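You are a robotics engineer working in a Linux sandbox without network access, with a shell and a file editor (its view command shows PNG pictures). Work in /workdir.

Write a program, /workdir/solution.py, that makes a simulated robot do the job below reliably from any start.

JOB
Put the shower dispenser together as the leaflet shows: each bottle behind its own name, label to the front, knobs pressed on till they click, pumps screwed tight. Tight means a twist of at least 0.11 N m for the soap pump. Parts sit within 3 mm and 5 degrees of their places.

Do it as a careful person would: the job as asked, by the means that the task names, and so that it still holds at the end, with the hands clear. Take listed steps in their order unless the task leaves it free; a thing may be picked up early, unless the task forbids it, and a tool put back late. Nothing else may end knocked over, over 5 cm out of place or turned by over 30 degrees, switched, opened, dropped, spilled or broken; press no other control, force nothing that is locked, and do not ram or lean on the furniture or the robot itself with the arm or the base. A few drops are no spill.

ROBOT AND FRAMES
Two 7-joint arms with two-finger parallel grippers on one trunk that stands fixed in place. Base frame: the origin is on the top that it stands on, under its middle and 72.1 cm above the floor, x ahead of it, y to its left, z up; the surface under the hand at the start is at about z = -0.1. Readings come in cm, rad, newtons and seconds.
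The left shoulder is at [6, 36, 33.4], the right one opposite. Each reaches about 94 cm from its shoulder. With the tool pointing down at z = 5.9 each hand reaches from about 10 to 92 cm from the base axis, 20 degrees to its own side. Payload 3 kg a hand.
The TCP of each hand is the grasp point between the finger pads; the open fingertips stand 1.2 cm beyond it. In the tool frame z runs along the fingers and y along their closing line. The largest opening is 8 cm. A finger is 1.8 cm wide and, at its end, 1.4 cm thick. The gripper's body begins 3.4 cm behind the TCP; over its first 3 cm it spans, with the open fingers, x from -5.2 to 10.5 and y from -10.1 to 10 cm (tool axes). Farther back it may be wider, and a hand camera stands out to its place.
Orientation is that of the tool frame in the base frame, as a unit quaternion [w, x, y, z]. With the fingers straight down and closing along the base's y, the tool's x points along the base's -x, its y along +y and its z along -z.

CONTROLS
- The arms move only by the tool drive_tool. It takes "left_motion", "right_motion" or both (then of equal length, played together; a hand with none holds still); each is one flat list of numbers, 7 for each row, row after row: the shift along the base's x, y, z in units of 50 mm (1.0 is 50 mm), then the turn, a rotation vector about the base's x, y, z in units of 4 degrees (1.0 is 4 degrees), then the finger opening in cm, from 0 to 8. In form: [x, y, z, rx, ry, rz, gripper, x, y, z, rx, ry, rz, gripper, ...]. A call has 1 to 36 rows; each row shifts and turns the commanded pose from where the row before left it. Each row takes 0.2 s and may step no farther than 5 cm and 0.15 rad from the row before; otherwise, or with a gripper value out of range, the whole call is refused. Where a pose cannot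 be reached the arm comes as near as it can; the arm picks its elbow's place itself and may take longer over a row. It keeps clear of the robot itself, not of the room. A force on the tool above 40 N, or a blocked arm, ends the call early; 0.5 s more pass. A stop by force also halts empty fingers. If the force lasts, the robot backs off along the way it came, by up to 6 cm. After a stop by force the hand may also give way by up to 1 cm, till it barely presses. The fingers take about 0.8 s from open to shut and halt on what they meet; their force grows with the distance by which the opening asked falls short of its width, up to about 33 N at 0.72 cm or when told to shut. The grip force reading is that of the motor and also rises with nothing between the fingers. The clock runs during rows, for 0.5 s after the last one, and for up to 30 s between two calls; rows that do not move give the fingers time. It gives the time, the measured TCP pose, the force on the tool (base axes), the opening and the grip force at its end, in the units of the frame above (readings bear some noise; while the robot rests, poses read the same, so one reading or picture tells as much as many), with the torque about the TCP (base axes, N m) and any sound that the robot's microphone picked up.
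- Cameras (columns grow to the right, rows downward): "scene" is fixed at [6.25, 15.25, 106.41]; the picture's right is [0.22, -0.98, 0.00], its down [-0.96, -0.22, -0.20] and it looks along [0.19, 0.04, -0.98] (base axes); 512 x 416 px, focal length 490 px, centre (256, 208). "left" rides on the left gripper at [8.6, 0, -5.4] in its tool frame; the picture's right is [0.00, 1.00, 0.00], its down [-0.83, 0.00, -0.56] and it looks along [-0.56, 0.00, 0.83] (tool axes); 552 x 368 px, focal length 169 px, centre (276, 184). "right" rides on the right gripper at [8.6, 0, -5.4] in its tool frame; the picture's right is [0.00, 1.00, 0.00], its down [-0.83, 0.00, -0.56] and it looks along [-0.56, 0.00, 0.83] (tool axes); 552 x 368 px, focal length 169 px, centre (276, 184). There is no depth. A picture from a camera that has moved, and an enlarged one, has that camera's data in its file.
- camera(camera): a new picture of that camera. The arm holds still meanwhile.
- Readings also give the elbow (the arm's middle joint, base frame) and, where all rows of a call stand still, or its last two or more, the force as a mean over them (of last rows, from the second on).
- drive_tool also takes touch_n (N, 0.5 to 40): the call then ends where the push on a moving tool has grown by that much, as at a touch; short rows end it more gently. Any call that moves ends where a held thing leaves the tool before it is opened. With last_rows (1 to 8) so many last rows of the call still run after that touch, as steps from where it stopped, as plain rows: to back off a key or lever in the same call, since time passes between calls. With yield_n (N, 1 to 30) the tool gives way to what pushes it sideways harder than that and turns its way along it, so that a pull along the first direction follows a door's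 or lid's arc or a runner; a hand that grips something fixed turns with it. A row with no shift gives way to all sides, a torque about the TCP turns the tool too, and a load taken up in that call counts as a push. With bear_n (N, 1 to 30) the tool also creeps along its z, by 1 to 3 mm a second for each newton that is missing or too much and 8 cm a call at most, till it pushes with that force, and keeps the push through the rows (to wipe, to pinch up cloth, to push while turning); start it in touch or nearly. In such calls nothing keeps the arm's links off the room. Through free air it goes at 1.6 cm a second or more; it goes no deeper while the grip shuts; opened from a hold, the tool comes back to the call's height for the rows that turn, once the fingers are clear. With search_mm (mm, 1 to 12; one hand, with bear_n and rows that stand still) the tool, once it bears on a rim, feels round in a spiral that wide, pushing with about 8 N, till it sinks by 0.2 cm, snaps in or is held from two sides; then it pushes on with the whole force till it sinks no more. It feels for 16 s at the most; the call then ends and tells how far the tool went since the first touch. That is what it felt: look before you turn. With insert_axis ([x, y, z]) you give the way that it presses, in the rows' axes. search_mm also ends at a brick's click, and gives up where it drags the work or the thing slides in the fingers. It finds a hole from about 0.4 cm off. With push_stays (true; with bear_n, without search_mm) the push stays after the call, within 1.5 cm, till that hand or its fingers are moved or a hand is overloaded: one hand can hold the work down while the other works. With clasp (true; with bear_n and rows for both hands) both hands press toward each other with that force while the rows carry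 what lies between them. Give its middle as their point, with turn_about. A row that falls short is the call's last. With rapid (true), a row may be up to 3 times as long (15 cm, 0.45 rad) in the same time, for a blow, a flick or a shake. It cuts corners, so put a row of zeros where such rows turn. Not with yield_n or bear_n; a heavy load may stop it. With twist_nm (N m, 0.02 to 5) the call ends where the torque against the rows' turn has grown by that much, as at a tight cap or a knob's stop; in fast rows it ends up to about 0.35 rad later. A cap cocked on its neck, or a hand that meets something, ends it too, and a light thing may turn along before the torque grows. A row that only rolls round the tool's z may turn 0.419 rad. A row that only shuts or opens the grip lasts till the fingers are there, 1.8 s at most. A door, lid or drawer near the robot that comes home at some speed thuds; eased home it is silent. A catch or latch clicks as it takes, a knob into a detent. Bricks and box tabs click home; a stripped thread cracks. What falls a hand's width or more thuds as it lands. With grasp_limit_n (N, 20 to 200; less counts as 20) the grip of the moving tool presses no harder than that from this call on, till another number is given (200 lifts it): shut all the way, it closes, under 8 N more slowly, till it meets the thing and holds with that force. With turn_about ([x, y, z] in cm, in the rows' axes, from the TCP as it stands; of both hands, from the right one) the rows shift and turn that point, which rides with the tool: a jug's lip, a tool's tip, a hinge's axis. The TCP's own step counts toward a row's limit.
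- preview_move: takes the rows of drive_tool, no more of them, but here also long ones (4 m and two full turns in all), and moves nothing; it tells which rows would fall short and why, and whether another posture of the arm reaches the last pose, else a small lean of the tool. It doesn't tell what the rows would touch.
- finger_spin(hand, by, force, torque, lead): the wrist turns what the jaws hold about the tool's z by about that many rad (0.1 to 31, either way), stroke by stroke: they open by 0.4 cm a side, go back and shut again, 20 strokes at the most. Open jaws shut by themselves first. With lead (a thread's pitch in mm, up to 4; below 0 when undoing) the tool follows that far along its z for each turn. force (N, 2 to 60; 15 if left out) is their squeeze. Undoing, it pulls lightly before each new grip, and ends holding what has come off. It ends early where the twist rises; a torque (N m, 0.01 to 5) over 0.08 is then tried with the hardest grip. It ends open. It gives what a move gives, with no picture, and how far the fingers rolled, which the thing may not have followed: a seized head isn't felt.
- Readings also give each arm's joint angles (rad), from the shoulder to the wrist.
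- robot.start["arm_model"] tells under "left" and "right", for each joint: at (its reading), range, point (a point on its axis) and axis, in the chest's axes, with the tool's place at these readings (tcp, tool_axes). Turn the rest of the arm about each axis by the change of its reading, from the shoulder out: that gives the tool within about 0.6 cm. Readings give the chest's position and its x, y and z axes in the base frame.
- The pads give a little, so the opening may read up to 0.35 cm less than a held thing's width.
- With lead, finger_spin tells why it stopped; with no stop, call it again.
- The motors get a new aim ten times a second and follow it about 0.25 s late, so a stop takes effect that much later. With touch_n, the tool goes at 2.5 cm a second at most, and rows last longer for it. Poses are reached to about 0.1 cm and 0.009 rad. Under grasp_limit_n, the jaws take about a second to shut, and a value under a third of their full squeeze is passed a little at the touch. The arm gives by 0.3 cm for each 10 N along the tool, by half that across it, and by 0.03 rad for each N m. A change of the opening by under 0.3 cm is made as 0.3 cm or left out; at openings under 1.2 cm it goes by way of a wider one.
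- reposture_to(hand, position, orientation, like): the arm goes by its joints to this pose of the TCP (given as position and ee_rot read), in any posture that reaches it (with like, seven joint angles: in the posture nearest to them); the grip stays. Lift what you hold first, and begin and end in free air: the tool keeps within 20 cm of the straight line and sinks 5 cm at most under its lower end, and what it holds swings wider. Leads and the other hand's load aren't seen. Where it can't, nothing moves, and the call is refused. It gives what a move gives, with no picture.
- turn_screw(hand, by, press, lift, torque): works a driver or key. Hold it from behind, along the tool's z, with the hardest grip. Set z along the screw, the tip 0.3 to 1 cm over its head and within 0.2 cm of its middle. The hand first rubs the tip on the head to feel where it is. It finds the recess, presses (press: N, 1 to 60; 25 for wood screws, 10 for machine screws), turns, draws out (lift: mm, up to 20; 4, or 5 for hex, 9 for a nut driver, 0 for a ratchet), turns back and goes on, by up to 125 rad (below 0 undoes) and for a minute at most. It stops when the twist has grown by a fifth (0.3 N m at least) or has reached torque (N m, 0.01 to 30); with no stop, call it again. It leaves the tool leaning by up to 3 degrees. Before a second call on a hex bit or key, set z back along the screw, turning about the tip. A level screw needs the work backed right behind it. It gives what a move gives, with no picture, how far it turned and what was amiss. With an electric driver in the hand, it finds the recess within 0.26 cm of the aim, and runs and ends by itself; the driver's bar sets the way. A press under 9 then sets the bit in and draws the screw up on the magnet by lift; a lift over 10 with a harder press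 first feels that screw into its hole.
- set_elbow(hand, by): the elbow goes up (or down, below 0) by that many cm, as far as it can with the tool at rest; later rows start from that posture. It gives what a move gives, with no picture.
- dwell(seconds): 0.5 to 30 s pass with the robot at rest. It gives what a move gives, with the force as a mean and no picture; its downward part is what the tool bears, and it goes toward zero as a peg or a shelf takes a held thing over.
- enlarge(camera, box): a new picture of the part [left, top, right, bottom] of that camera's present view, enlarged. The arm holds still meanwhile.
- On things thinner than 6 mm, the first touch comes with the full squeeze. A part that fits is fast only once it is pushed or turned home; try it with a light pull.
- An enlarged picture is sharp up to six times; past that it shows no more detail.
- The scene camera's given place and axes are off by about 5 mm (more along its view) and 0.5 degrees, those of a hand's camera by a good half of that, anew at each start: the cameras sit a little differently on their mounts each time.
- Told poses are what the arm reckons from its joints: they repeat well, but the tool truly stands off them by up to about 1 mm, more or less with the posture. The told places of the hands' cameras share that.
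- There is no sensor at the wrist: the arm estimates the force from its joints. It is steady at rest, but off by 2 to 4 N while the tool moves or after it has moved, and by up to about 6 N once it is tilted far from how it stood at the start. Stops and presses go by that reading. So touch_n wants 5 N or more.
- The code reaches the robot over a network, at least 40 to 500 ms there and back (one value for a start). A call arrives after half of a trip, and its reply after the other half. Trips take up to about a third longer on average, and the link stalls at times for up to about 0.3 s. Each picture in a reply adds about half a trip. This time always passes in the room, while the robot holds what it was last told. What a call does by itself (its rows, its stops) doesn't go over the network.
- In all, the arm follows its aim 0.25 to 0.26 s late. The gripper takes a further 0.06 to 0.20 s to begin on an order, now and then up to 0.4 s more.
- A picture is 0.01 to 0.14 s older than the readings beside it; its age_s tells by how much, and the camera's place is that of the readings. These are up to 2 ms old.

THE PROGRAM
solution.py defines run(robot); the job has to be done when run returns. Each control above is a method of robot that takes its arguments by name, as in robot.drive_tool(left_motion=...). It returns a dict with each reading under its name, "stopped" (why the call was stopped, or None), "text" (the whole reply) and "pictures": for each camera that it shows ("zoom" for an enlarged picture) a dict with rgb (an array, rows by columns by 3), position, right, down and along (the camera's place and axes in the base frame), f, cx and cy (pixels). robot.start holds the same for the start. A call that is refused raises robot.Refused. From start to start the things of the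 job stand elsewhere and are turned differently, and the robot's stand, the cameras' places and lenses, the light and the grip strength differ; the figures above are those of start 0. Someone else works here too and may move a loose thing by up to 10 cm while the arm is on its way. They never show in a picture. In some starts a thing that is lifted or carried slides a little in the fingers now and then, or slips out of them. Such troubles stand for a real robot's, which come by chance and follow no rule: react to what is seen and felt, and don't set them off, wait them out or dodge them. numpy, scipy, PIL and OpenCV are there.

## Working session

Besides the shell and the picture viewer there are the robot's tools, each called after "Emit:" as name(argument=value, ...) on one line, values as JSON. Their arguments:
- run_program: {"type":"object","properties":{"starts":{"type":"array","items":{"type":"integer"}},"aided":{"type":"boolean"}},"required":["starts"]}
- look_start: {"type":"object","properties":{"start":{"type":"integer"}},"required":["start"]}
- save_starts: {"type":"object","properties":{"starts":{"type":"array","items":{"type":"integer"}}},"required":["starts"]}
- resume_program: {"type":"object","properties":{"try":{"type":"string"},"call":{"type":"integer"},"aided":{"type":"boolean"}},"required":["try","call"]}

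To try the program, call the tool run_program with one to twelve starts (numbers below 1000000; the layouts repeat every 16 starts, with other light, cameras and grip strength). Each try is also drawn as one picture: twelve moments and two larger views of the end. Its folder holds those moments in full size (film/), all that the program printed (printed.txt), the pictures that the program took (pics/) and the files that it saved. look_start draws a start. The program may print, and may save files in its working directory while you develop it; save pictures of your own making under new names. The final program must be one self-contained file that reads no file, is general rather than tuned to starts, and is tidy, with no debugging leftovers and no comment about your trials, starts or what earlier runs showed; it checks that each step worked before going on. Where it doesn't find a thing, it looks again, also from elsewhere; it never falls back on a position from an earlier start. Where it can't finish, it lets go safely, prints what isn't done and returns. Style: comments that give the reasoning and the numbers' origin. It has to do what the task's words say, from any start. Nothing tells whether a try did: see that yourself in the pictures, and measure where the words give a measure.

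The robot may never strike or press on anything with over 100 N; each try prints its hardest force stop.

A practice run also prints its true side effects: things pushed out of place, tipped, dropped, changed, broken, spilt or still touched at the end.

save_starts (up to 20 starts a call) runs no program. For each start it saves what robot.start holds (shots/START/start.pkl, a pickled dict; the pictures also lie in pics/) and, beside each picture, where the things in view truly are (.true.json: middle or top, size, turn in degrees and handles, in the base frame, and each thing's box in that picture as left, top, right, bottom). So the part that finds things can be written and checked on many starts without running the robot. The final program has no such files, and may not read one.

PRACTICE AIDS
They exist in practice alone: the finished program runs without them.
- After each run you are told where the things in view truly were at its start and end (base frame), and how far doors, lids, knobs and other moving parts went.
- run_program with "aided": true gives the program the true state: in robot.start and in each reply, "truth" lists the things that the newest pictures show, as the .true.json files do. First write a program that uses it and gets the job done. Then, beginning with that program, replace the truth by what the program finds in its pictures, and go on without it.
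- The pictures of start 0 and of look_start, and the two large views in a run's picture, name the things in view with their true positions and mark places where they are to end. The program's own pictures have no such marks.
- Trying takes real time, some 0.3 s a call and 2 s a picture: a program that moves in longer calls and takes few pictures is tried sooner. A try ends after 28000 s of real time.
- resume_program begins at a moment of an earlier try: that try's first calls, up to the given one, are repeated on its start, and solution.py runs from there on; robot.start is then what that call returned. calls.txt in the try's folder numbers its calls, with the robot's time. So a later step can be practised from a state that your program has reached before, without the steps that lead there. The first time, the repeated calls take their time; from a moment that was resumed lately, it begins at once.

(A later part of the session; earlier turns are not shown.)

```bash
cd /workdir && cat src/30_*.py src/40_*.py src/45_*.py
```

```text
# ---------------------------------------------------------------------------
# Pictures, and fitting shapes to their edges
# ---------------------------------------------------------------------------

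# The hand camera's given place in the tool frame (columns: right, down, along).
MOUNT = frame((8.62, 0.02, -5.355), Rotation.from_matrix(
    [[-0.0016, -0.8268, -0.5625], [1.0, -0.0016, -0.0005], [-0.0005, -0.5625, 0.8268]]).as_matrix())


class View:
    """A picture with its camera. mount_error is that camera's live calibration (6 numbers)."""

    def __init__(self, picture, camera, mount_error, opening=None):
        self.rgb = np.ascontiguousarray(picture["rgb"][..., :3], np.uint8)
        self.f = picture["f"]
        self.centre = np.array([picture["cx"], picture["cy"]]) - 0.5      # as array indices
        self.size = np.array(self.rgb.shape[1::-1])
        axes = np.array([picture["right"], picture["down"], picture["along"]], float).T
        self.told = frame(picture["position"], Rotation.from_matrix(axes).as_matrix())
        self.camera, self.mount_error, self.opening = camera, mount_error, opening
        self.tool = self.told @ inverse(MOUNT)
        self._smooth = {}

    @property
    def pose(self):
        return self.told @ nudge(self.mount_error)

    def pixels(self, in_camera):
        return in_camera[..., :2] / np.maximum(in_camera[..., 2:], 0.1) * self.f + self.centre

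    def project(self, points):
        return self.pixels(apply(inverse(self.pose), points))

    def contains(self, pixels, margin=2):
        return np.all((pixels >= margin) & (pixels <= self.size - 1 - margin), -1)

    def rays(self, pixels):
        flat = (np.asarray(pixels, float) - self.centre) / self.f
        return np.concatenate([flat, np.ones_like(flat[..., :1])], -1) @ self.pose[:3, :3].T

    def on_level(self, pixels, z):
        """Where the sight lines of these pixels meet a level plane."""
        rays, eye = self.rays(pixels), self.pose[:3, 3]
        return eye + rays * (z - eye[2]) / np.minimum(rays[..., 2:], -1e-3)

    def smooth(self, blur):
        """Log colours, so that an edge is as strong in shade as in light."""
        if blur not in self._smooth:
            self._smooth[blur] = cv2.GaussianBlur(np.log(self.rgb + np.float32(40)), (0, 0), blur)
        return self._smooth[blur]

    def fingers(self):
        half = shift(y=self.opening / 2)
        return [(FINGER, self.tool @ half), (FINGER, self.tool @ spin(z=np.pi) @ half)]

    def shows(self, points, screens=(), own_hand=True):
        """Which points are in the picture and behind none of the (shape, pose) screens."""
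        shown = self.contains(self.project(points)) & (apply(inverse(self.pose), points)[:, 2] > 1)
        if self.opening is not None:
            screens = [*screens, (PALM, self.tool), *(self.fingers() if own_hand else [])]
        for shape, pose in screens:
            back = inverse(pose)
            shown[shown] = ~shape.hides(apply(back, self.pose[:3, 3]), apply(back, points[shown]), -0.06)
        return shown


def sample(image, pixels):
    grid = np.asarray(pixels, np.float32)
    flat = grid.reshape(-1, grid.shape[-2], 2)
    values = cv2.remap(image, flat, None, cv2.INTER_LINEAR, borderMode=cv2.BORDER_REPLICATE)
    return values.reshape(grid.shape[:-1] + image.shape[2:])


class Sighting:
    """One shape in one picture. locate(x) gives its pose in the camera for the unknowns x."""

    STEPS = 9           # samples to each side of an expected edge
    FAINT = 0.035       # log colour change per sample at which an edge counts half

    def __init__(self, view, shape, locate, screens=(), weight=1.0):
        self.view, self.shape, self.locate, self.screens, self.weight = view, shape, locate, screens, weight

    def search(self, x, reach):
        """Collect the strongest colour edges within reach (cm) across each expected edge."""
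        view, shape, pose = self.view, self.shape, self.locate(x)
        shown = shape.edges_from(inverse(pose)[:3, 3])
        shown = shown[view.shows(apply(view.pose @ pose, shape.points[shown]), self.screens, shape is not FINGER)]
        self.shown, self.points = shown, shape.points[shown]
        if not len(shown):
            return
        seen = apply(pose, self.points)
        self.start = view.pixels(seen)
        run = view.pixels(apply(pose, self.points + 0.01 * shape.tangents[shown])) - self.start
        self.px_per_cm = view.f / np.median(seen[:, 2])
        # An edge seen end on tells little.
        self.worth = shape.weights[shown] * np.minimum(1, np.linalg.norm(run, axis=1) / (0.01 * self.px_per_cm))
        along = unit(run)
        self.across = along[:, ::-1] * (1, -1)
        self.step = float(np.clip(np.round(reach * self.px_per_cm / self.STEPS), 1, 12))
        offsets = np.arange(-self.STEPS - 2, self.STEPS + 3) * self.step
        line = self.start[:, None] + offsets[:, None] * self.across[:, None]
        image = view.smooth(0.3 + 0.5 * self.step)
        colours = np.mean([sample(image, line + k * self.step * along[:, None]) for k in (-2, -0.7, 0.7, 2)], 0)
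        change = np.linalg.norm(colours[:, 2:] - colours[:, :-2], axis=2) / 2
        change *= view.contains(line[:, 1:-1], 1)
        before, here, after = change[:, :-2], change[:, 1:-1], change[:, 2:]
        peaks = np.where((here > before) & (here >= after), here, 0)
        places = offsets[2:-2] + self.step * (before - after) / np.minimum(2 * (before + after - 2 * here), -1e-9)
        best = np.argsort(-peaks, 1)[:, :4]
        peaks = np.take_along_axis(peaks, best, 1)
        self.found = np.where(peaks > 0, np.take_along_axis(places, best, 1), 0)
        # Faint edges count less, and so do those beside a much stronger one.
        self.strength = peaks ** 2 / (peaks ** 2 + self.FAINT ** 2) * peaks / (peaks[:, :1] + 1e-9)

    def moved(self, x):
        return np.sum((self.view.pixels(apply(self.locate(x), self.points)) - self.start) * self.across, 1)

    def pull(self, now, width):
        """For each point: how far off its likely edge is (px), and how sure that match is."""
        gaps = self.found - now[:, None]
        match = self.strength * np.exp(-0.5 * (gaps / width) ** 2)
        total = match.sum(1)
        return (match * gaps).sum(1) / (total + 1e-9), total / (total + 0.15)

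    def support(self, x):
        """The share of the expected edges that the picture really has."""
        self.search(x, 0)
        if len(self.points) < 8:
            return 0.0
        sure = self.pull(self.moved(x), max(1.0, 0.025 * self.px_per_cm))[1]
        return float(np.average(sure, weights=self.worth))


def fit(sightings, spread, reaches=(0.8, 0.3, 0.0), x=None):
    """Unknowns (prior: 0 +- spread) that lay the shapes on the edges, searched coarse to fine."""
    spread = np.asarray(spread, float)
    x = np.zeros(len(spread)) if x is None else x.copy()
    free = np.flatnonzero(spread > 0)
    for reach in reaches:
        linear = []
        for s in sightings:
            s.search(x, reach)
            if len(s.points):
                slopes = [s.moved(x + 1e-4 * (np.arange(len(x)) == k)) / 1e-4 for k in free]
                linear.append((s, np.array(slopes).T))
        change = np.zeros(len(free))
        for width in (5, 4, 3, 2.5, 2, 1.5, 1.5) if reach else (3, 2, 1.5, 1.2, 1.2):
            normal = np.diag(spread[free] ** -2.0)
            slope = -normal @ (x[free] + change)
            for s, jacobian in linear:
                gap, sure = s.pull(jacobian @ change, width * s.step)
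                # Neighbouring points err together, so each is trusted to two samples only.
                weight = s.weight * s.worth * sure / (2.0 * s.step) ** 2
                normal = normal + jacobian.T @ (jacobian * weight[:, None])
                slope = slope + jacobian.T @ (weight * gap)
            change += np.linalg.solve(normal, slope)
        x[free] += change
    return x


# ---------------------------------------------------------------------------
# Arm kinematics
# ---------------------------------------------------------------------------

class Arm:
    """The joint chain given in the start's arm model. All methods take many postures at once."""

    def __init__(self, start, hand):
        model = start["arm_model"][hand]
        chest = frame(start["chest position"], np.array(start["chest axes"], float).T)
        self.at = np.array(model["at"])
        self.low, self.high = np.array(model["range"]).T
        self.points = apply(chest, model["point"])
        self.axes = unit(np.array(model["axis"]) @ chest[:3, :3].T)
        self.tool = chest @ frame(model["tcp"], Rotation.from_matrix(np.array(model["tool_axes"]).T).as_matrix())
        self.shoulder = self.points[0]
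        self.roll_sign = np.sign(self.axes[6] @ self.tool[:3, 2])
        self.cross = np.array([np.cross(np.eye(3), axis) for axis in self.axes])
        self.ball_links = ARM_BALLS[:, 0].astype(int)
        upright = self.chain(np.zeros(7))[0]
        self.ball_centres = np.array([apply(inverse(upright[link]), self.shoulder + ball[1:4])
                                      for link, ball in zip(self.ball_links, ARM_BALLS)])

    def chain(self, joints):
        """How each link has moved from the model's posture: (postures, 7, 4, 4)."""
        angles = (np.atleast_2d(joints) - self.at)[..., None, None]
        turns = np.eye(3) + np.sin(angles) * self.cross + (1 - np.cos(angles)) * (self.cross @ self.cross)
        links = np.zeros(turns.shape[:2] + (4, 4))
        links[..., :3, :3], links[..., 3, 3] = turns, 1
        links[..., :3, 3] = self.points - (turns @ self.points[..., None])[..., 0]
        for k in range(1, 7):
            links[:, k] = links[:, k - 1] @ links[:, k]
        return links

    def tool_pose(self, joints):
        return self.chain(joints)[:, 6] @ self.tool

    def balls(self, joints):
        links = self.chain(joints)[:, self.ball_links]
        return (links[..., :3, :3] @ self.ball_centres[..., None])[..., 0] + links[..., :3, 3], ARM_BALLS[:, 4]

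    def joint_lines(self, links):
        turns = links[..., :3, :3]
        return (turns @ self.points[..., None])[..., 0] + links[..., :3, 3], (turns @ self.axes[..., None])[..., 0]

    def solve(self, goals, seeds, rounds=40, spare=0.04):
        """Damped least squares from each seed: the postures, and which of them reach their goal."""
        joints = np.array(seeds, float)
        goals = np.broadcast_to(goals, (len(joints), 4, 4))
        todo = np.arange(len(joints))
        for _ in range(rounds):
            links = self.chain(joints[todo])
            tool = links[:, 6] @ self.tool
            # A radian counts as much as 20 cm.
            error = np.hstack([(goals[todo, :3, 3] - tool[:, :3, 3]) / 20,
                               turn_vector(goals[todo, :3, :3] @ tool[:, :3, :3].transpose(0, 2, 1))])
            size = np.linalg.norm(error, axis=1)
            points, axes = self.joint_lines(links)
            slopes = np.concatenate([np.cross(axes, tool[:, None, :3, 3] - points) / 20, axes], 2)
            free = np.ones((len(todo), 7, 1))
            for _ in range(2):      # the second pass leaves out the joints that ran into a limit
                used = slopes * free
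                damping = (0.0005 + 0.03 * np.minimum(size, 1))[:, None, None] * np.eye(6)
                step = (used @ np.linalg.solve(used.transpose(0, 2, 1) @ used + damping, error[..., None]))[..., 0]
                aim = joints[todo] + step / np.maximum(1, np.abs(step).max(1, keepdims=True) / 0.5)
                free[((aim < self.low + spare) & (joints[todo] < self.low + spare + 0.01))
                     | ((aim > self.high - spare) & (joints[todo] > self.high - spare - 0.01))] = 0
            going = size > 5e-4
            todo = todo[going]
            joints[todo] = np.clip(aim[going], self.low + spare, self.high - spare)
            if not len(todo):
                break
        return joints, ~np.isin(np.arange(len(joints)), todo)

    def seeds(self, goal, extra, random):
        """First guesses: elbow up and swung by various amounts, and for hard places some random ones."""
        out = goal[:3, 3] - 20 * goal[:3, 2] - self.shoulder
        bearing = np.arctan2(out[1], out[0]) * self.axes[0, 2]
        lean, bend = (np.interp(np.hypot(*out[:2]), (25, 80), ends) for ends in ((-0.7, 0.9), (2.9, 1.1)))
        seeds = [(bearing + swing, lean, -swing, bend, 0, 1.1, 0) for swing in (0, 0.6, -0.6, 1.3, -1.3)]
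        seeds += [(bearing + 0.3 * side, 0.3, 0, 2.8, 2 * side, 0.1, 0) for side in (1, -1) if extra]
        seeds = np.vstack([seeds, random.uniform((bearing - 2, -1.5, -2.5, bend, -2.7, -0.3, 0),
                                                 (bearing + 2, 1.5, 2.5, bend, 2.7, 2, 0), (extra, 7))])
        across = goal[:3, 0] @ self.tool_pose(seeds)[:, :3, :2]
        middle = (self.low[6] + self.high[6]) / 2
        seeds[:, 6] = middle + wrap(self.roll_sign * np.arctan2(across[:, 1], across[:, 0]) - middle)
        return np.clip(seeds, self.low + 0.1, self.high - 0.1)

    def awkwardness(self, joints):
        """A cost that grows near the joints' limits, near full stretch and with a twisted arm."""
        spare = np.minimum(joints - self.low, self.high - joints)
        return (25 * np.sum(np.maximum(0.3 - spare, 0) ** 2, -1) + 8 * np.maximum(1.2 - joints[..., 3], 0) ** 2
                + 0.25 * joints[..., 2] ** 2 + 0.5 * joints[..., 4] ** 2)


# ---------------------------------------------------------------------------
# What is in the way
# ---------------------------------------------------------------------------

# Balls (link, x, y, z, radius) that cover an arm of this make, from its shoulder, all joints at zero.
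ARM_BALLS = np.array([
    (0, 0, -7.5, 0, 6), (0, 0, -2, 0, 6.5), (1, 0, 2, 0, 6.5), (1, 0, 7.5, 0, 6), (1, 0, 3, 7, 6.5),
    (1, 0, 0, 13, 6.2), (1, 0, 0, 18, 6), (2, 0, 0, 22, 6), (2, 3, 2, 27, 6), (2, 8.2, 6, 31.6, 5.6),
    (2, 8.2, 2, 31.6, 5.8), (3, 8.2, -2, 31.6, 5.8), (3, 8.2, -6, 31.6, 5.6), (3, 2, -1, 37, 6),
    (3, 0, 0, 42, 6), (4, 0, 0, 48, 6), (4, 0, 4.5, 52, 5), (4, 0, 8, 57, 3.6), (4, 0, 9, 62, 3.6),
    (4, 0, 8, 70, 5.4), (4, 0, 3, 70, 5.4), (5, 0, -1, 70, 5.4), (5, -8.8, 0, 65.5, 5.2),
    (5, -8.8, 0, 71, 4.9), (6, -8.8, 0, 75.8, 4.6)])
# The same for the hand (x, y, z, radius in the tool frame): the body's underside, its bulk, the plug on
# its back, the camera with its strut, and the wrist's rim with its side grip and cable.
HAND_BALLS = np.array(
    [(x, y, -4.7, 1.3) for x in (-1, 1) for y in np.linspace(-8.9, 8.9, 11)]
    + [(0, y, z, 2.4) for y in np.linspace(-7.9, 7.9, 7) for z in (-6.5, -8.9)]
    + [(-4.1, y, z, 1.2) for y in (-0.8, 0.8) for z in (-5.3, -6.4, -7.5)]
    + [(9.3, y, -6.3, 1.7) for y in (-0.5, 0.5)] + [(6.6, 0, -7.7, 1.3), (4, 0, -9, 1.4)]
    + [(3 * np.cos(a), 3 * np.sin(a), -12.2, 1.6) for a in rad(np.arange(0, 360, 36))]
    + [(x, -6.8, -12.7, 2.1) for x in (-1.7, 1.7)] + [(0, 8.5, -11.5, 2)])
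HAND_HULL = np.array([(0, y, -7, 4.5) for y in (-6.5, 0, 6.5)] + [(8, 0, -6.5, 3.5), (0, -5, -12, 4.5)]
                     + [(0, y, -1.5, 3.5) for y in (-3, 3)])
FINGER_BALLS = np.array([(x, y, z, 0.45) for x in (-0.62, 0.62) for y in (0.45, 0.95) for z in (0.75, 0)]
                        + [(x, y, z, 0.7) for x in (-0.45, 0.45) for y, z in ((1.3, -1), (1.9, -1.9), (2.1, -2.9))])
# The robot's own fixed parts: the arms' feet and first links, and the scene camera's foot and boom.
FOOT = Shape([rounded(11.4, 9.5, 7, [(0, 0), (0, 5)]) - (4.1, 0, 0),
              rounded(10, 7.2, 7, [(0, 0), (0, 14)]) - (3.3, 0, 0), lathe([(6.2, 0), (6.2, 37)])], 9)
PLATE = Shape([box(-17, 9.5, -10.5, 10.5, -0.5, 0)], 30)
STAND = Shape([lathe([(6, 0), (6, 6)]), box(-12, 5, -3.5, 3.5, 0, 12.5)], 9)
BOOM = Shape([lathe([(2.6, 0), (2.6, 100)])], 50)
BOOM_POSE = shift(-0.8, 0, 8) @ spin(y=rad(-12))


class Blocks:
    """Shapes as round-cornered blocks, for measuring distances."""

    def __init__(self, placed):
        rows = []
        for shape, pose in placed:
            for solid in shape.solids:
                middle, half = (solid.max(0) + solid.min(0)) / 2, np.ptp(solid, axis=0) / 2
                radius = (half[:2].sum() - np.abs(solid - middle)[:, :2].sum(1).max()) / (2 - np.sqrt(2))
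                rows.append((inverse(pose @ frame(middle)), half, min(radius, *half[:2]), apply(pose, solid)))
        self.rows = [(back, half, radius, spots.min(0), spots.max(0)) for back, half, radius, spots in rows]

    def gap(self, centres, radii, far=6.0):
        """For each posture (first axis) the least gap between its balls and the blocks, up to far."""
        gaps = np.full(centres.shape[:2], far)
        reach = np.broadcast_to(radii, gaps.shape)
        x, y, z = np.ascontiguousarray(centres.transpose(2, 0, 1))
        wide = reach + far
        for back, half, radius, low, high in self.rows:
            near = (z - wide < high[2]) & (y - wide < high[1]) & (y + wide > low[1]) \
                & (x - wide < high[0]) & (x + wide > low[0])
            if near.any():
                out = np.abs(apply(back, centres[near])) - half + (radius, radius, 0)
                side = np.hypot(*np.maximum(out[:, :2], 0).T) + np.minimum(out[:, :2].max(1), 0) - radius
                distance = np.hypot(np.maximum(side, 0), np.maximum(out[:, 2], 0)) \
                    + np.minimum(np.maximum(side, out[:, 2]), 0)
                gaps[near] = np.minimum(gaps[near], distance - reach[near])
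        return gaps.min(1)


def carried(poses, balls):
    """Centres and radii of balls that ride on each of the poses."""
    return balls[:, :3] @ poses[:, :3, :3].transpose(0, 2, 1) + poses[:, None, :3, 3], balls[:, 3]


def finger_balls(opening):
    one = FINGER_BALLS + (0, opening / 2, 0, 0)
    return np.vstack([one, one * (1, -1, 1, 1)])


def ball_gap(one, other):
    distances = np.linalg.norm(one[0][:, :, None] - other[0][:, None], axis=3)
    return (distances - one[1][:, None] - other[1]).min((1, 2))


class Room:
    """The table, the walls at three of its edges, and the things on it."""

    def __init__(self, things):
        self.things = things
        self.level = 0.0            # the top's height
        self.cruise = 28.0          # travel stays above this: anything might stand lower down, unseen or moved
        self.table, self.width = None, None
        self.bar_rest = None        # where the bar first lay: its wooden rest stays there

    def wall_gap(self, centres, radii):
        local = apply(inverse(self.table), centres)
        return (np.minimum(-local[..., 0], self.width / 2 - np.abs(local[..., 1])) - radii).min(-1)

    def is_over_table(self, point, inset=0.0):
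        x, y, _ = apply(inverse(self.table), point)
        return inset < -x < TABLE_DEEP - inset and abs(y) < self.width / 2 - inset

    def placed(self, but=()):
        return [(thing.shape, thing.pose) for thing in self.things if thing.pose is not None and thing not in but]

    def blocks(self, but=(), extra=()):
        # The leaflet leans back; an upright block round it would claim the air above it.
        return Blocks([(LEAFLET_SHEET, pose @ LEAFLET_LEAN) if shape is LEAFLET else (shape, pose)
                       for shape, pose in [*self.placed(but), *extra]])
```

```bash
cd /workdir && cat src/50_*.py src/55_*.py
```

```text
# ---------------------------------------------------------------------------
# Finding things by colour and outline
# ---------------------------------------------------------------------------

# Hues as (log red/green, log green/blue). Taken against the wooden top they hardly change with
# the light or the camera.
WOOD_HUE = np.array([0.34, 0.44])
HUES = {"wood": (0, 0), "grey": (-0.27, -0.33), "teal": (-0.85, -0.33), "pink": (0.22, -0.45), "orange": (0.3, 0.12)}
BOTTLE_NAMES = {"teal": "shampoo", "pink": "conditioner", "orange": "body wash"}     # plates and bottles match
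TABLE_WIDE, TABLE_DEEP = 152, 83


class Colours:
    """How much each pixel of a picture looks like wood, a bottle, a pale part or a dark one (0 to 1)."""

    def __init__(self, rgb):
        logs = np.log(cv2.GaussianBlur(rgb.astype(np.float32), (0, 0), 0.8) + 4)
        light, hue = logs.mean(2), logs[..., :2] - logs[..., 1:]
        wood_hue, wood_light = WOOD_HUE, np.median(light)
        for within in (0.17, 0.08):
            wood = np.linalg.norm(hue[::3, ::3] - wood_hue, axis=2) < within
            if wood.mean() > 0.03:
                wood_hue, wood_light = np.median(hue[::3, ::3][wood], 0), np.median(light[::3, ::3][wood])
        away = np.array([np.sum((hue - np.float32(wood_hue + h)) ** 2, 2) for h in HUES.values()])
        odds = np.exp((away.min(0) - away) / 0.02)
        self.maps = dict(zip(HUES, odds / odds.sum(0)))
        light = light - wood_light
        self.maps["pale"] = self.maps["grey"] * np.clip((light + 0.4) / 0.3, 0, 1)
        # Near black the hue is mostly noise and reflection.
        self.maps["dark"] = np.maximum(self.maps["grey"] * np.clip((0.2 - light) / 0.3, 0, 1),
                                       np.clip((-0.8 - light) / 0.3, 0, 1))
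        self.maps["print"] = 1 - self.maps["wood"]

    def __getitem__(self, name):
        return self.maps[name]


class Thing:
    """Something on the table. pose is None as long as it isn't known where it is."""

    def __init__(self, name, shape, colour, rests, period=2 * np.pi):
        self.name, self.shape, self.colour = name, shape, colour
        self.rests = rests          # the ways it can lie on the table, the usual one first
        self.period = period        # the turn about its z after which its outline is the same
        self.pose = None
        self.last_seen = None       # where to begin looking for it
        self.bearers = []           # things that it stands in or on, which don't hide it

    @property
    def middle(self):
        return apply(self.pose, self.shape.middle)

    def lose(self):
        if self.pose is not None:
            self.pose, self.last_seen = None, self.middle

    def corners(self):
        return apply(self.pose, self.shape.corners)


def outline(shape, to_pixels, size):
    """The shape's filled outline, as far as it has the part's colour."""
    mask = np.zeros(size, np.uint8)
    for index, solid in enumerate(shape.solids[:4] if shape is PUMP else shape.solids):
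        corners = np.clip(to_pixels(solid) * 8, -1e5, 1e5).round().astype(np.int32)
        is_hole = shape is BAR and index > 0
        cv2.fillConvexPoly(mask, cv2.convexHull(corners), int(not is_hole), shift=3)
    return mask


def rim_around(mask, width):
    width = max(2, int(round(width)))
    grown = cv2.dilate(mask, cv2.getStructuringElement(cv2.MORPH_ELLIPSE, (2 * width + 1,) * 2))
    return grown - mask


def covered(view, placed):
    """The pixels that these (shape, pose) pairs take up, with a little to spare."""
    mask = np.zeros(view.rgb.shape[:2], np.uint8)
    for shape, pose in placed:
        to_camera = inverse(view.pose) @ pose
        for solid in shape.solids:
            points = apply(to_camera, solid)
            front, behind = points[points[:, 2] >= 1], points[points[:, 2] < 1]
            if len(front):
                cuts = behind[:, None] + (front - behind[:, None]) \
                    * ((1 - behind[:, None, 2:]) / (front[:, 2:] - behind[:, None, 2:]))
                pixels = view.pixels(np.vstack([front, cuts.reshape(-1, 3)]))
                cv2.fillConvexPoly(mask, cv2.convexHull(np.clip(pixels, -3e4, 3e4).round().astype(np.int32)), 1)
    return cv2.dilate(mask, np.ones((5, 5), np.uint8)) > 0


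def robot_pixels(view, fixed, balls):
    """The pixels that show the robot itself."""
    own = [(PALM, view.tool), *view.fingers()] if view.opening is not None else []
    mask = covered(view, fixed + own).astype(np.uint8)
    for centre, radius in zip(apply(inverse(view.pose), balls[0]), balls[1]):
        if centre[2] > radius + 2:
            # Off the picture's middle a ball's image is drawn out.
            size = (radius + 0.7) * view.f * np.linalg.norm(centre) / centre[2] ** 2
            cv2.circle(mask, tuple(int(v) for v in view.pixels(centre)), int(size), 1, -1)
    return mask > 0


def likeness(view, thing, pose, hidden):
    """The thing's colour inside its outline less that around it, and the share of it that is in sight."""
    middle = apply(inverse(view.pose) @ pose, thing.shape.middle)
    corners = view.project(apply(pose, thing.shape.corners))
    if middle[2] < 2:
        return 0.0, 0.0
    width = 0.5 * view.f / middle[2]
    low = np.maximum(corners.min(0) - width - 3, -view.size)
    high = np.minimum(corners.max(0) + width + 3, 2 * view.size)
    if np.any(high - low < 3):
        return 0.0, 0.0
    step = max(1.0, width / 4)
    grid = np.dstack(np.meshgrid(np.arange(low[0], high[0], step), np.arange(low[1], high[1], step)))
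    inside = outline(thing.shape, lambda solid: (view.project(apply(pose, solid)) - low) / step, grid.shape[:2])
    seen = view.contains(grid, 0) & (sample(hidden.astype(np.uint8), grid) == 0)
    colour = sample(view.colours[thing.colour], grid)
    within, around = colour[(inside > 0) & seen], colour[(rim_around(inside, width / step) > 0) & seen]
    if len(within) < 6:
        return 0.0, 0.0
    return float(within.mean() - around.sum() / (len(around) + 1)), len(within) / inside.sum()


def search_view(view, thing, rest, level, hidden, headings=None):
    """(score, pose) wherever the thing's outline, lying this way on the table, matches its colour."""
    shape = thing.shape
    body = apply(rest, np.vstack(shape.solids[:4]) if shape is PUMP else shape.corners)
    z = level + (0 if shape in (CADDY, LEAFLET) else (body[:, 2].min() + body[:, 2].max()) / 2)
    size = np.linalg.norm(body[:, :2], axis=1).max()
    cell = float(np.clip(size / 22, 0.2, 1.0))
    if headings is None:
        period = thing.period if tilt(rest) < 0.1 else 2 * np.pi
        headings = np.linspace(0, period, int(np.ceil(period * (4 + size / 3))) or 1, endpoint=False)
    colour = np.where(hidden, np.float32(0.4), view.colours[thing.colour])
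    marked = cv2.morphologyEx((colour > 0.6).astype(np.uint8), cv2.MORPH_OPEN, np.ones((3, 3), np.uint8))
    spots = view.on_level(np.argwhere(marked)[::2, ::-1], z)
    eye = view.pose[:3, 3]
    spots = spots[np.linalg.norm(spots - eye, axis=1) < 2.6 * (eye[2] - z)]
    # The outline changes with the direction of sight, so it is drawn anew for each tile of the table.
    tile = max(8, size)
    tiles, counts = np.unique(np.round(spots[:, :2] / tile), axis=0, return_counts=True)
    found = []
    for x, y in tiles[counts >= 3] * tile:
        def flatten(points):
            return ((eye + (points - eye) * (z - eye[2]) / np.minimum(points[:, 2:] - eye[2], -3))[:, :2]
                    - (x, y)) / cell

        poses = [shift(x, y, level) @ spin(z=angle) @ rest for angle in headings]
        half = int(min(max(np.abs(flatten(apply(pose @ inverse(rest), body))).max() for pose in poses) + 5, 70))
        reach = int(tile / 2 / cell) + 2
        steps = np.arange(-half - reach, half + reach + 1) * cell
        pixels = view.project(np.stack(np.broadcast_arrays(x + steps, y + steps[:, None], z), 2))
        patch = np.where(view.contains(pixels, 0), sample(colour, pixels), np.float32(0.4))
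        scores = []
        for pose in poses:
            inside = outline(shape, lambda solid: flatten(apply(pose, solid)) + half, (2 * half + 1,) * 2)
            around = rim_around(inside, 0.7 / cell)
            pattern = np.float32(inside / max(inside.sum(), 1) - around / max(around.sum(), 1))
            scores.append(cv2.matchTemplate(patch, pattern, cv2.TM_CCORR))
        best, which = np.max(scores, 0), np.argmax(scores, 0)
        for row, column in np.argwhere((best == ndimage.maximum_filter(best, 11)) & (best > 0.3)):
            if 0 < row < 2 * reach and 0 < column < 2 * reach:
                found.append((best[row, column],
                              shift((column - reach) * cell, (row - reach) * cell) @ poses[which[row, column]]))
    return sorted(found, key=lambda entry: -entry[0])


def find_table(views):
    """The table's pose (origin in the middle of its far edge, x into the wall there) and its width."""
    span = np.arange(-150, 150.0)
    evidence = np.zeros((2, len(span), len(span)), np.float32)
    for view in views:
        pixels = view.project(np.stack(np.broadcast_arrays(span[:, None], span, 0), 2))
        seen = view.contains(pixels) & (sample(view.robot.astype(np.uint8), pixels) == 0)
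        evidence = np.maximum(evidence, [seen * sample(view.colours["wood"], pixels), seen])
    wood = ndimage.binary_opening(evidence[0] > 0.6, iterations=2).astype(np.float32)
    vote = np.float32(wood - 0.7 * evidence[1] * (1 - wood))
    trials = []
    for degrees in np.arange(-80, 80.1, 0.5):
        matrix = cv2.getRotationMatrix2D((150, 150), -degrees, 1)
        totals = [cv2.integral(cv2.warpAffine(layer, matrix, wood.shape)) for layer in (wood, vote)]
        # Sums over everything short of a far edge (rows) and between two side edges (columns).
        woods, votes = (total[:, TABLE_WIDE:] - total[:, :-TABLE_WIDE] for total in totals)
        # The floor is wooden too, so wood may go on at the near edge, but not into the walls.
        score = votes[TABLE_DEEP:] - votes[:-TABLE_DEEP] + 1.5 * (woods[TABLE_DEEP:] - wood.sum())
        trials.append((score.max(), degrees, *np.unravel_index(score.argmax(), score.shape)))
    _, degrees, near, right = max(trials)
    turned = cv2.warpAffine(vote, cv2.getRotationMatrix2D((150, 150), -degrees, 1), wood.shape)
    strips = turned[near:near + TABLE_DEEP, right:right + TABLE_WIDE].sum(0)
    # Each side edge is drawn in over the last strips that aren't clearly wood.
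    right, left = right + np.sum(strips[:4] <= 0), right + TABLE_WIDE - np.sum(strips[-4:] <= 0)
    middle = np.array([near + TABLE_DEEP, (left + right) / 2]) + span[0] - 0.5
    return spin(z=rad(degrees)) @ shift(*middle), left - right


# ---------------------------------------------------------------------------
# The kit: how each part is held and where it belongs
# ---------------------------------------------------------------------------

def pointing_down(yaw, pitch=0.0):
    """Tool axes with the fingers down. The hand camera looks along the heading yaw; pitch lowers its gaze."""
    return spin(z=yaw) @ spin(y=np.pi + pitch)


ALL_ROUND = rad(np.arange(0, 360, 30))
HALF_TURNS = (0, np.pi)
# A hand may lean about its closing line, which helps near an arm's foot and beside tall things.
LEANS = (0, 0.3, -0.3, 0.6, -0.6)
FINE_LEANS = (*LEANS, 0.15, -0.15, 0.45, -0.45, 0.8, -0.8)


def holds_at(places, yaws, leans=LEANS):
    """(cost, tool pose in the part's frame) for each (x, y, z, cost) place of the grasp point."""
    return [(cost + 3 * abs(lean), shift(x, y, z) @ pointing_down(yaw, lean))
            for x, y, z, cost in places for yaw in yaws for lean in leans]


class Part(Thing):
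    """A thing that goes into the dispenser."""

    def __init__(self, name, shape, colour, rests, period, width, holds, seats, entry):
        super().__init__(name, shape, colour, rests, period)
        self.width = width          # between the fingers
        self.holds = holds
        self.seats = seats          # poses in the caddy's frame, all equally right
        self.entry = entry          # how far above its seat it can first touch something
        self.seat = None            # its pose in the caddy's frame, once it is in there
        self.done = False           # seen in its seat and, for a knob or a pump, made fast
        self.clicked = False        # of a knob
        self.turned = 0.0           # of a pump: how far down its thread it is (rad)
        self.clues = np.zeros(4)    # of a bottle, for each side from the front on: 1 has the label, -1 is bare

    @property
    def facing(self):
        """Whether it is known which side is its front."""
        return self.shape is not BOTTLE or self.clues[0] > self.clues[1:].max() + 0.3


class Kit:
    def __init__(self):
        upright = [np.eye(4)]
        self.leaflet = Thing("leaflet", LEAFLET, "print", upright)
        self.caddy = Thing("caddy", CADDY, "dark", upright)
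        self.rack = Thing("rack", RACK, "wood", upright)
        # No finger fits between the seated dish and the wall behind it, so it is pinched by its front rim,
        # with the fingertips 0.3 cm above the caddy's lip.
        self.dish = Part("drip dish", DISH, "pale", upright, np.pi, 0.3,
                         holds_at([(x, y, 1.8, abs(x) / 5) for x in (0, 3.5, -3.5, 7, -7) for y in (1.85, -1.85)],
                                  HALF_TURNS, FINE_LEANS),
                         [shift(0, DISH_Y, FLOOR) @ spin(z=yaw) for yaw in HALF_TURNS], 3.3)
        # By the neck, so that the hand may face any way. The name plates will give the seats.
        self.bottles = [Part(f"{name} bottle", BOTTLE, colour, upright, np.pi / 2, 2.4,
                             holds_at([(0, 0, 10.7, 0)], ALL_ROUND), [], 4.0) for colour, name in BOTTLE_NAMES.items()]
        # The fingertips stay above its underside, which comes to lie on the bottles.
        self.bar = Part("locking bar", BAR, "pale", [shift(z=BAR_REST), np.eye(4)], np.pi, 4.0,
                        holds_at([(x, 0, 1.33, abs(x) / 2) for x in (0, 1.5, -1.5, 5.3, -5.3)], HALF_TURNS, FINE_LEANS),
                        [shift(0, ROW_Y, SHOULDER) @ spin(z=yaw) for yaw in HALF_TURNS], 2.9)
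        self.knobs = [Part("knob", KNOB, "pale", upright, 0, 1.9,
                           holds_at([(0, 0, 1.5, 0)], rad(np.arange(0, 360, 10)), FINE_LEANS),
                           [shift(x, ROW_Y, SHOULDER + BAR_THICK) @ spin(z=yaw)
                            for x in (-POST_X, POST_X) for yaw in ALL_ROUND], 1.4) for _ in range(2)]
        # By the head, with the nozzle between the fingers: at the collar they would sweep into the knobs.
        self.pumps = [Part("pump", PUMP, "dark", [shift(z=RACK_HIGH)], 2 * np.pi, 2.3,
                           holds_at([(0, 0, 4.0, 0)], rad([90, -90]), (0,))
                           + holds_at([(0, 0, 4.0, 0.5)], rad([65, 90, 115, -65, -90, -115])),
                           [shift(x, ROW_Y, THREAD_TOP) for x in (-PITCH, 0, PITCH)], TUBE + 1.2) for _ in range(3)]
        self.parts = [self.dish, *self.bottles, self.bar, *self.knobs, *self.pumps]     # in the leaflet's order
        self.things = [self.leaflet, self.caddy, self.rack, *self.parts]

    def seated(self):
        return [part for part in self.parts if part.seat is not None]

    def free_seats(self, part):
        taken = [other.seat for other in self.seated() if other is not part and other.shape is part.shape]
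        return [seat for seat in part.seats if all(apart(seat, other) > 2 for other in taken)]

    def put(self, part, seat):
        part.seat, part.pose = seat, self.caddy.pose @ seat

    def move_caddy(self, pose):
        self.caddy.pose = pose
        for part in self.seated():
            part.pose = pose @ part.seat
```

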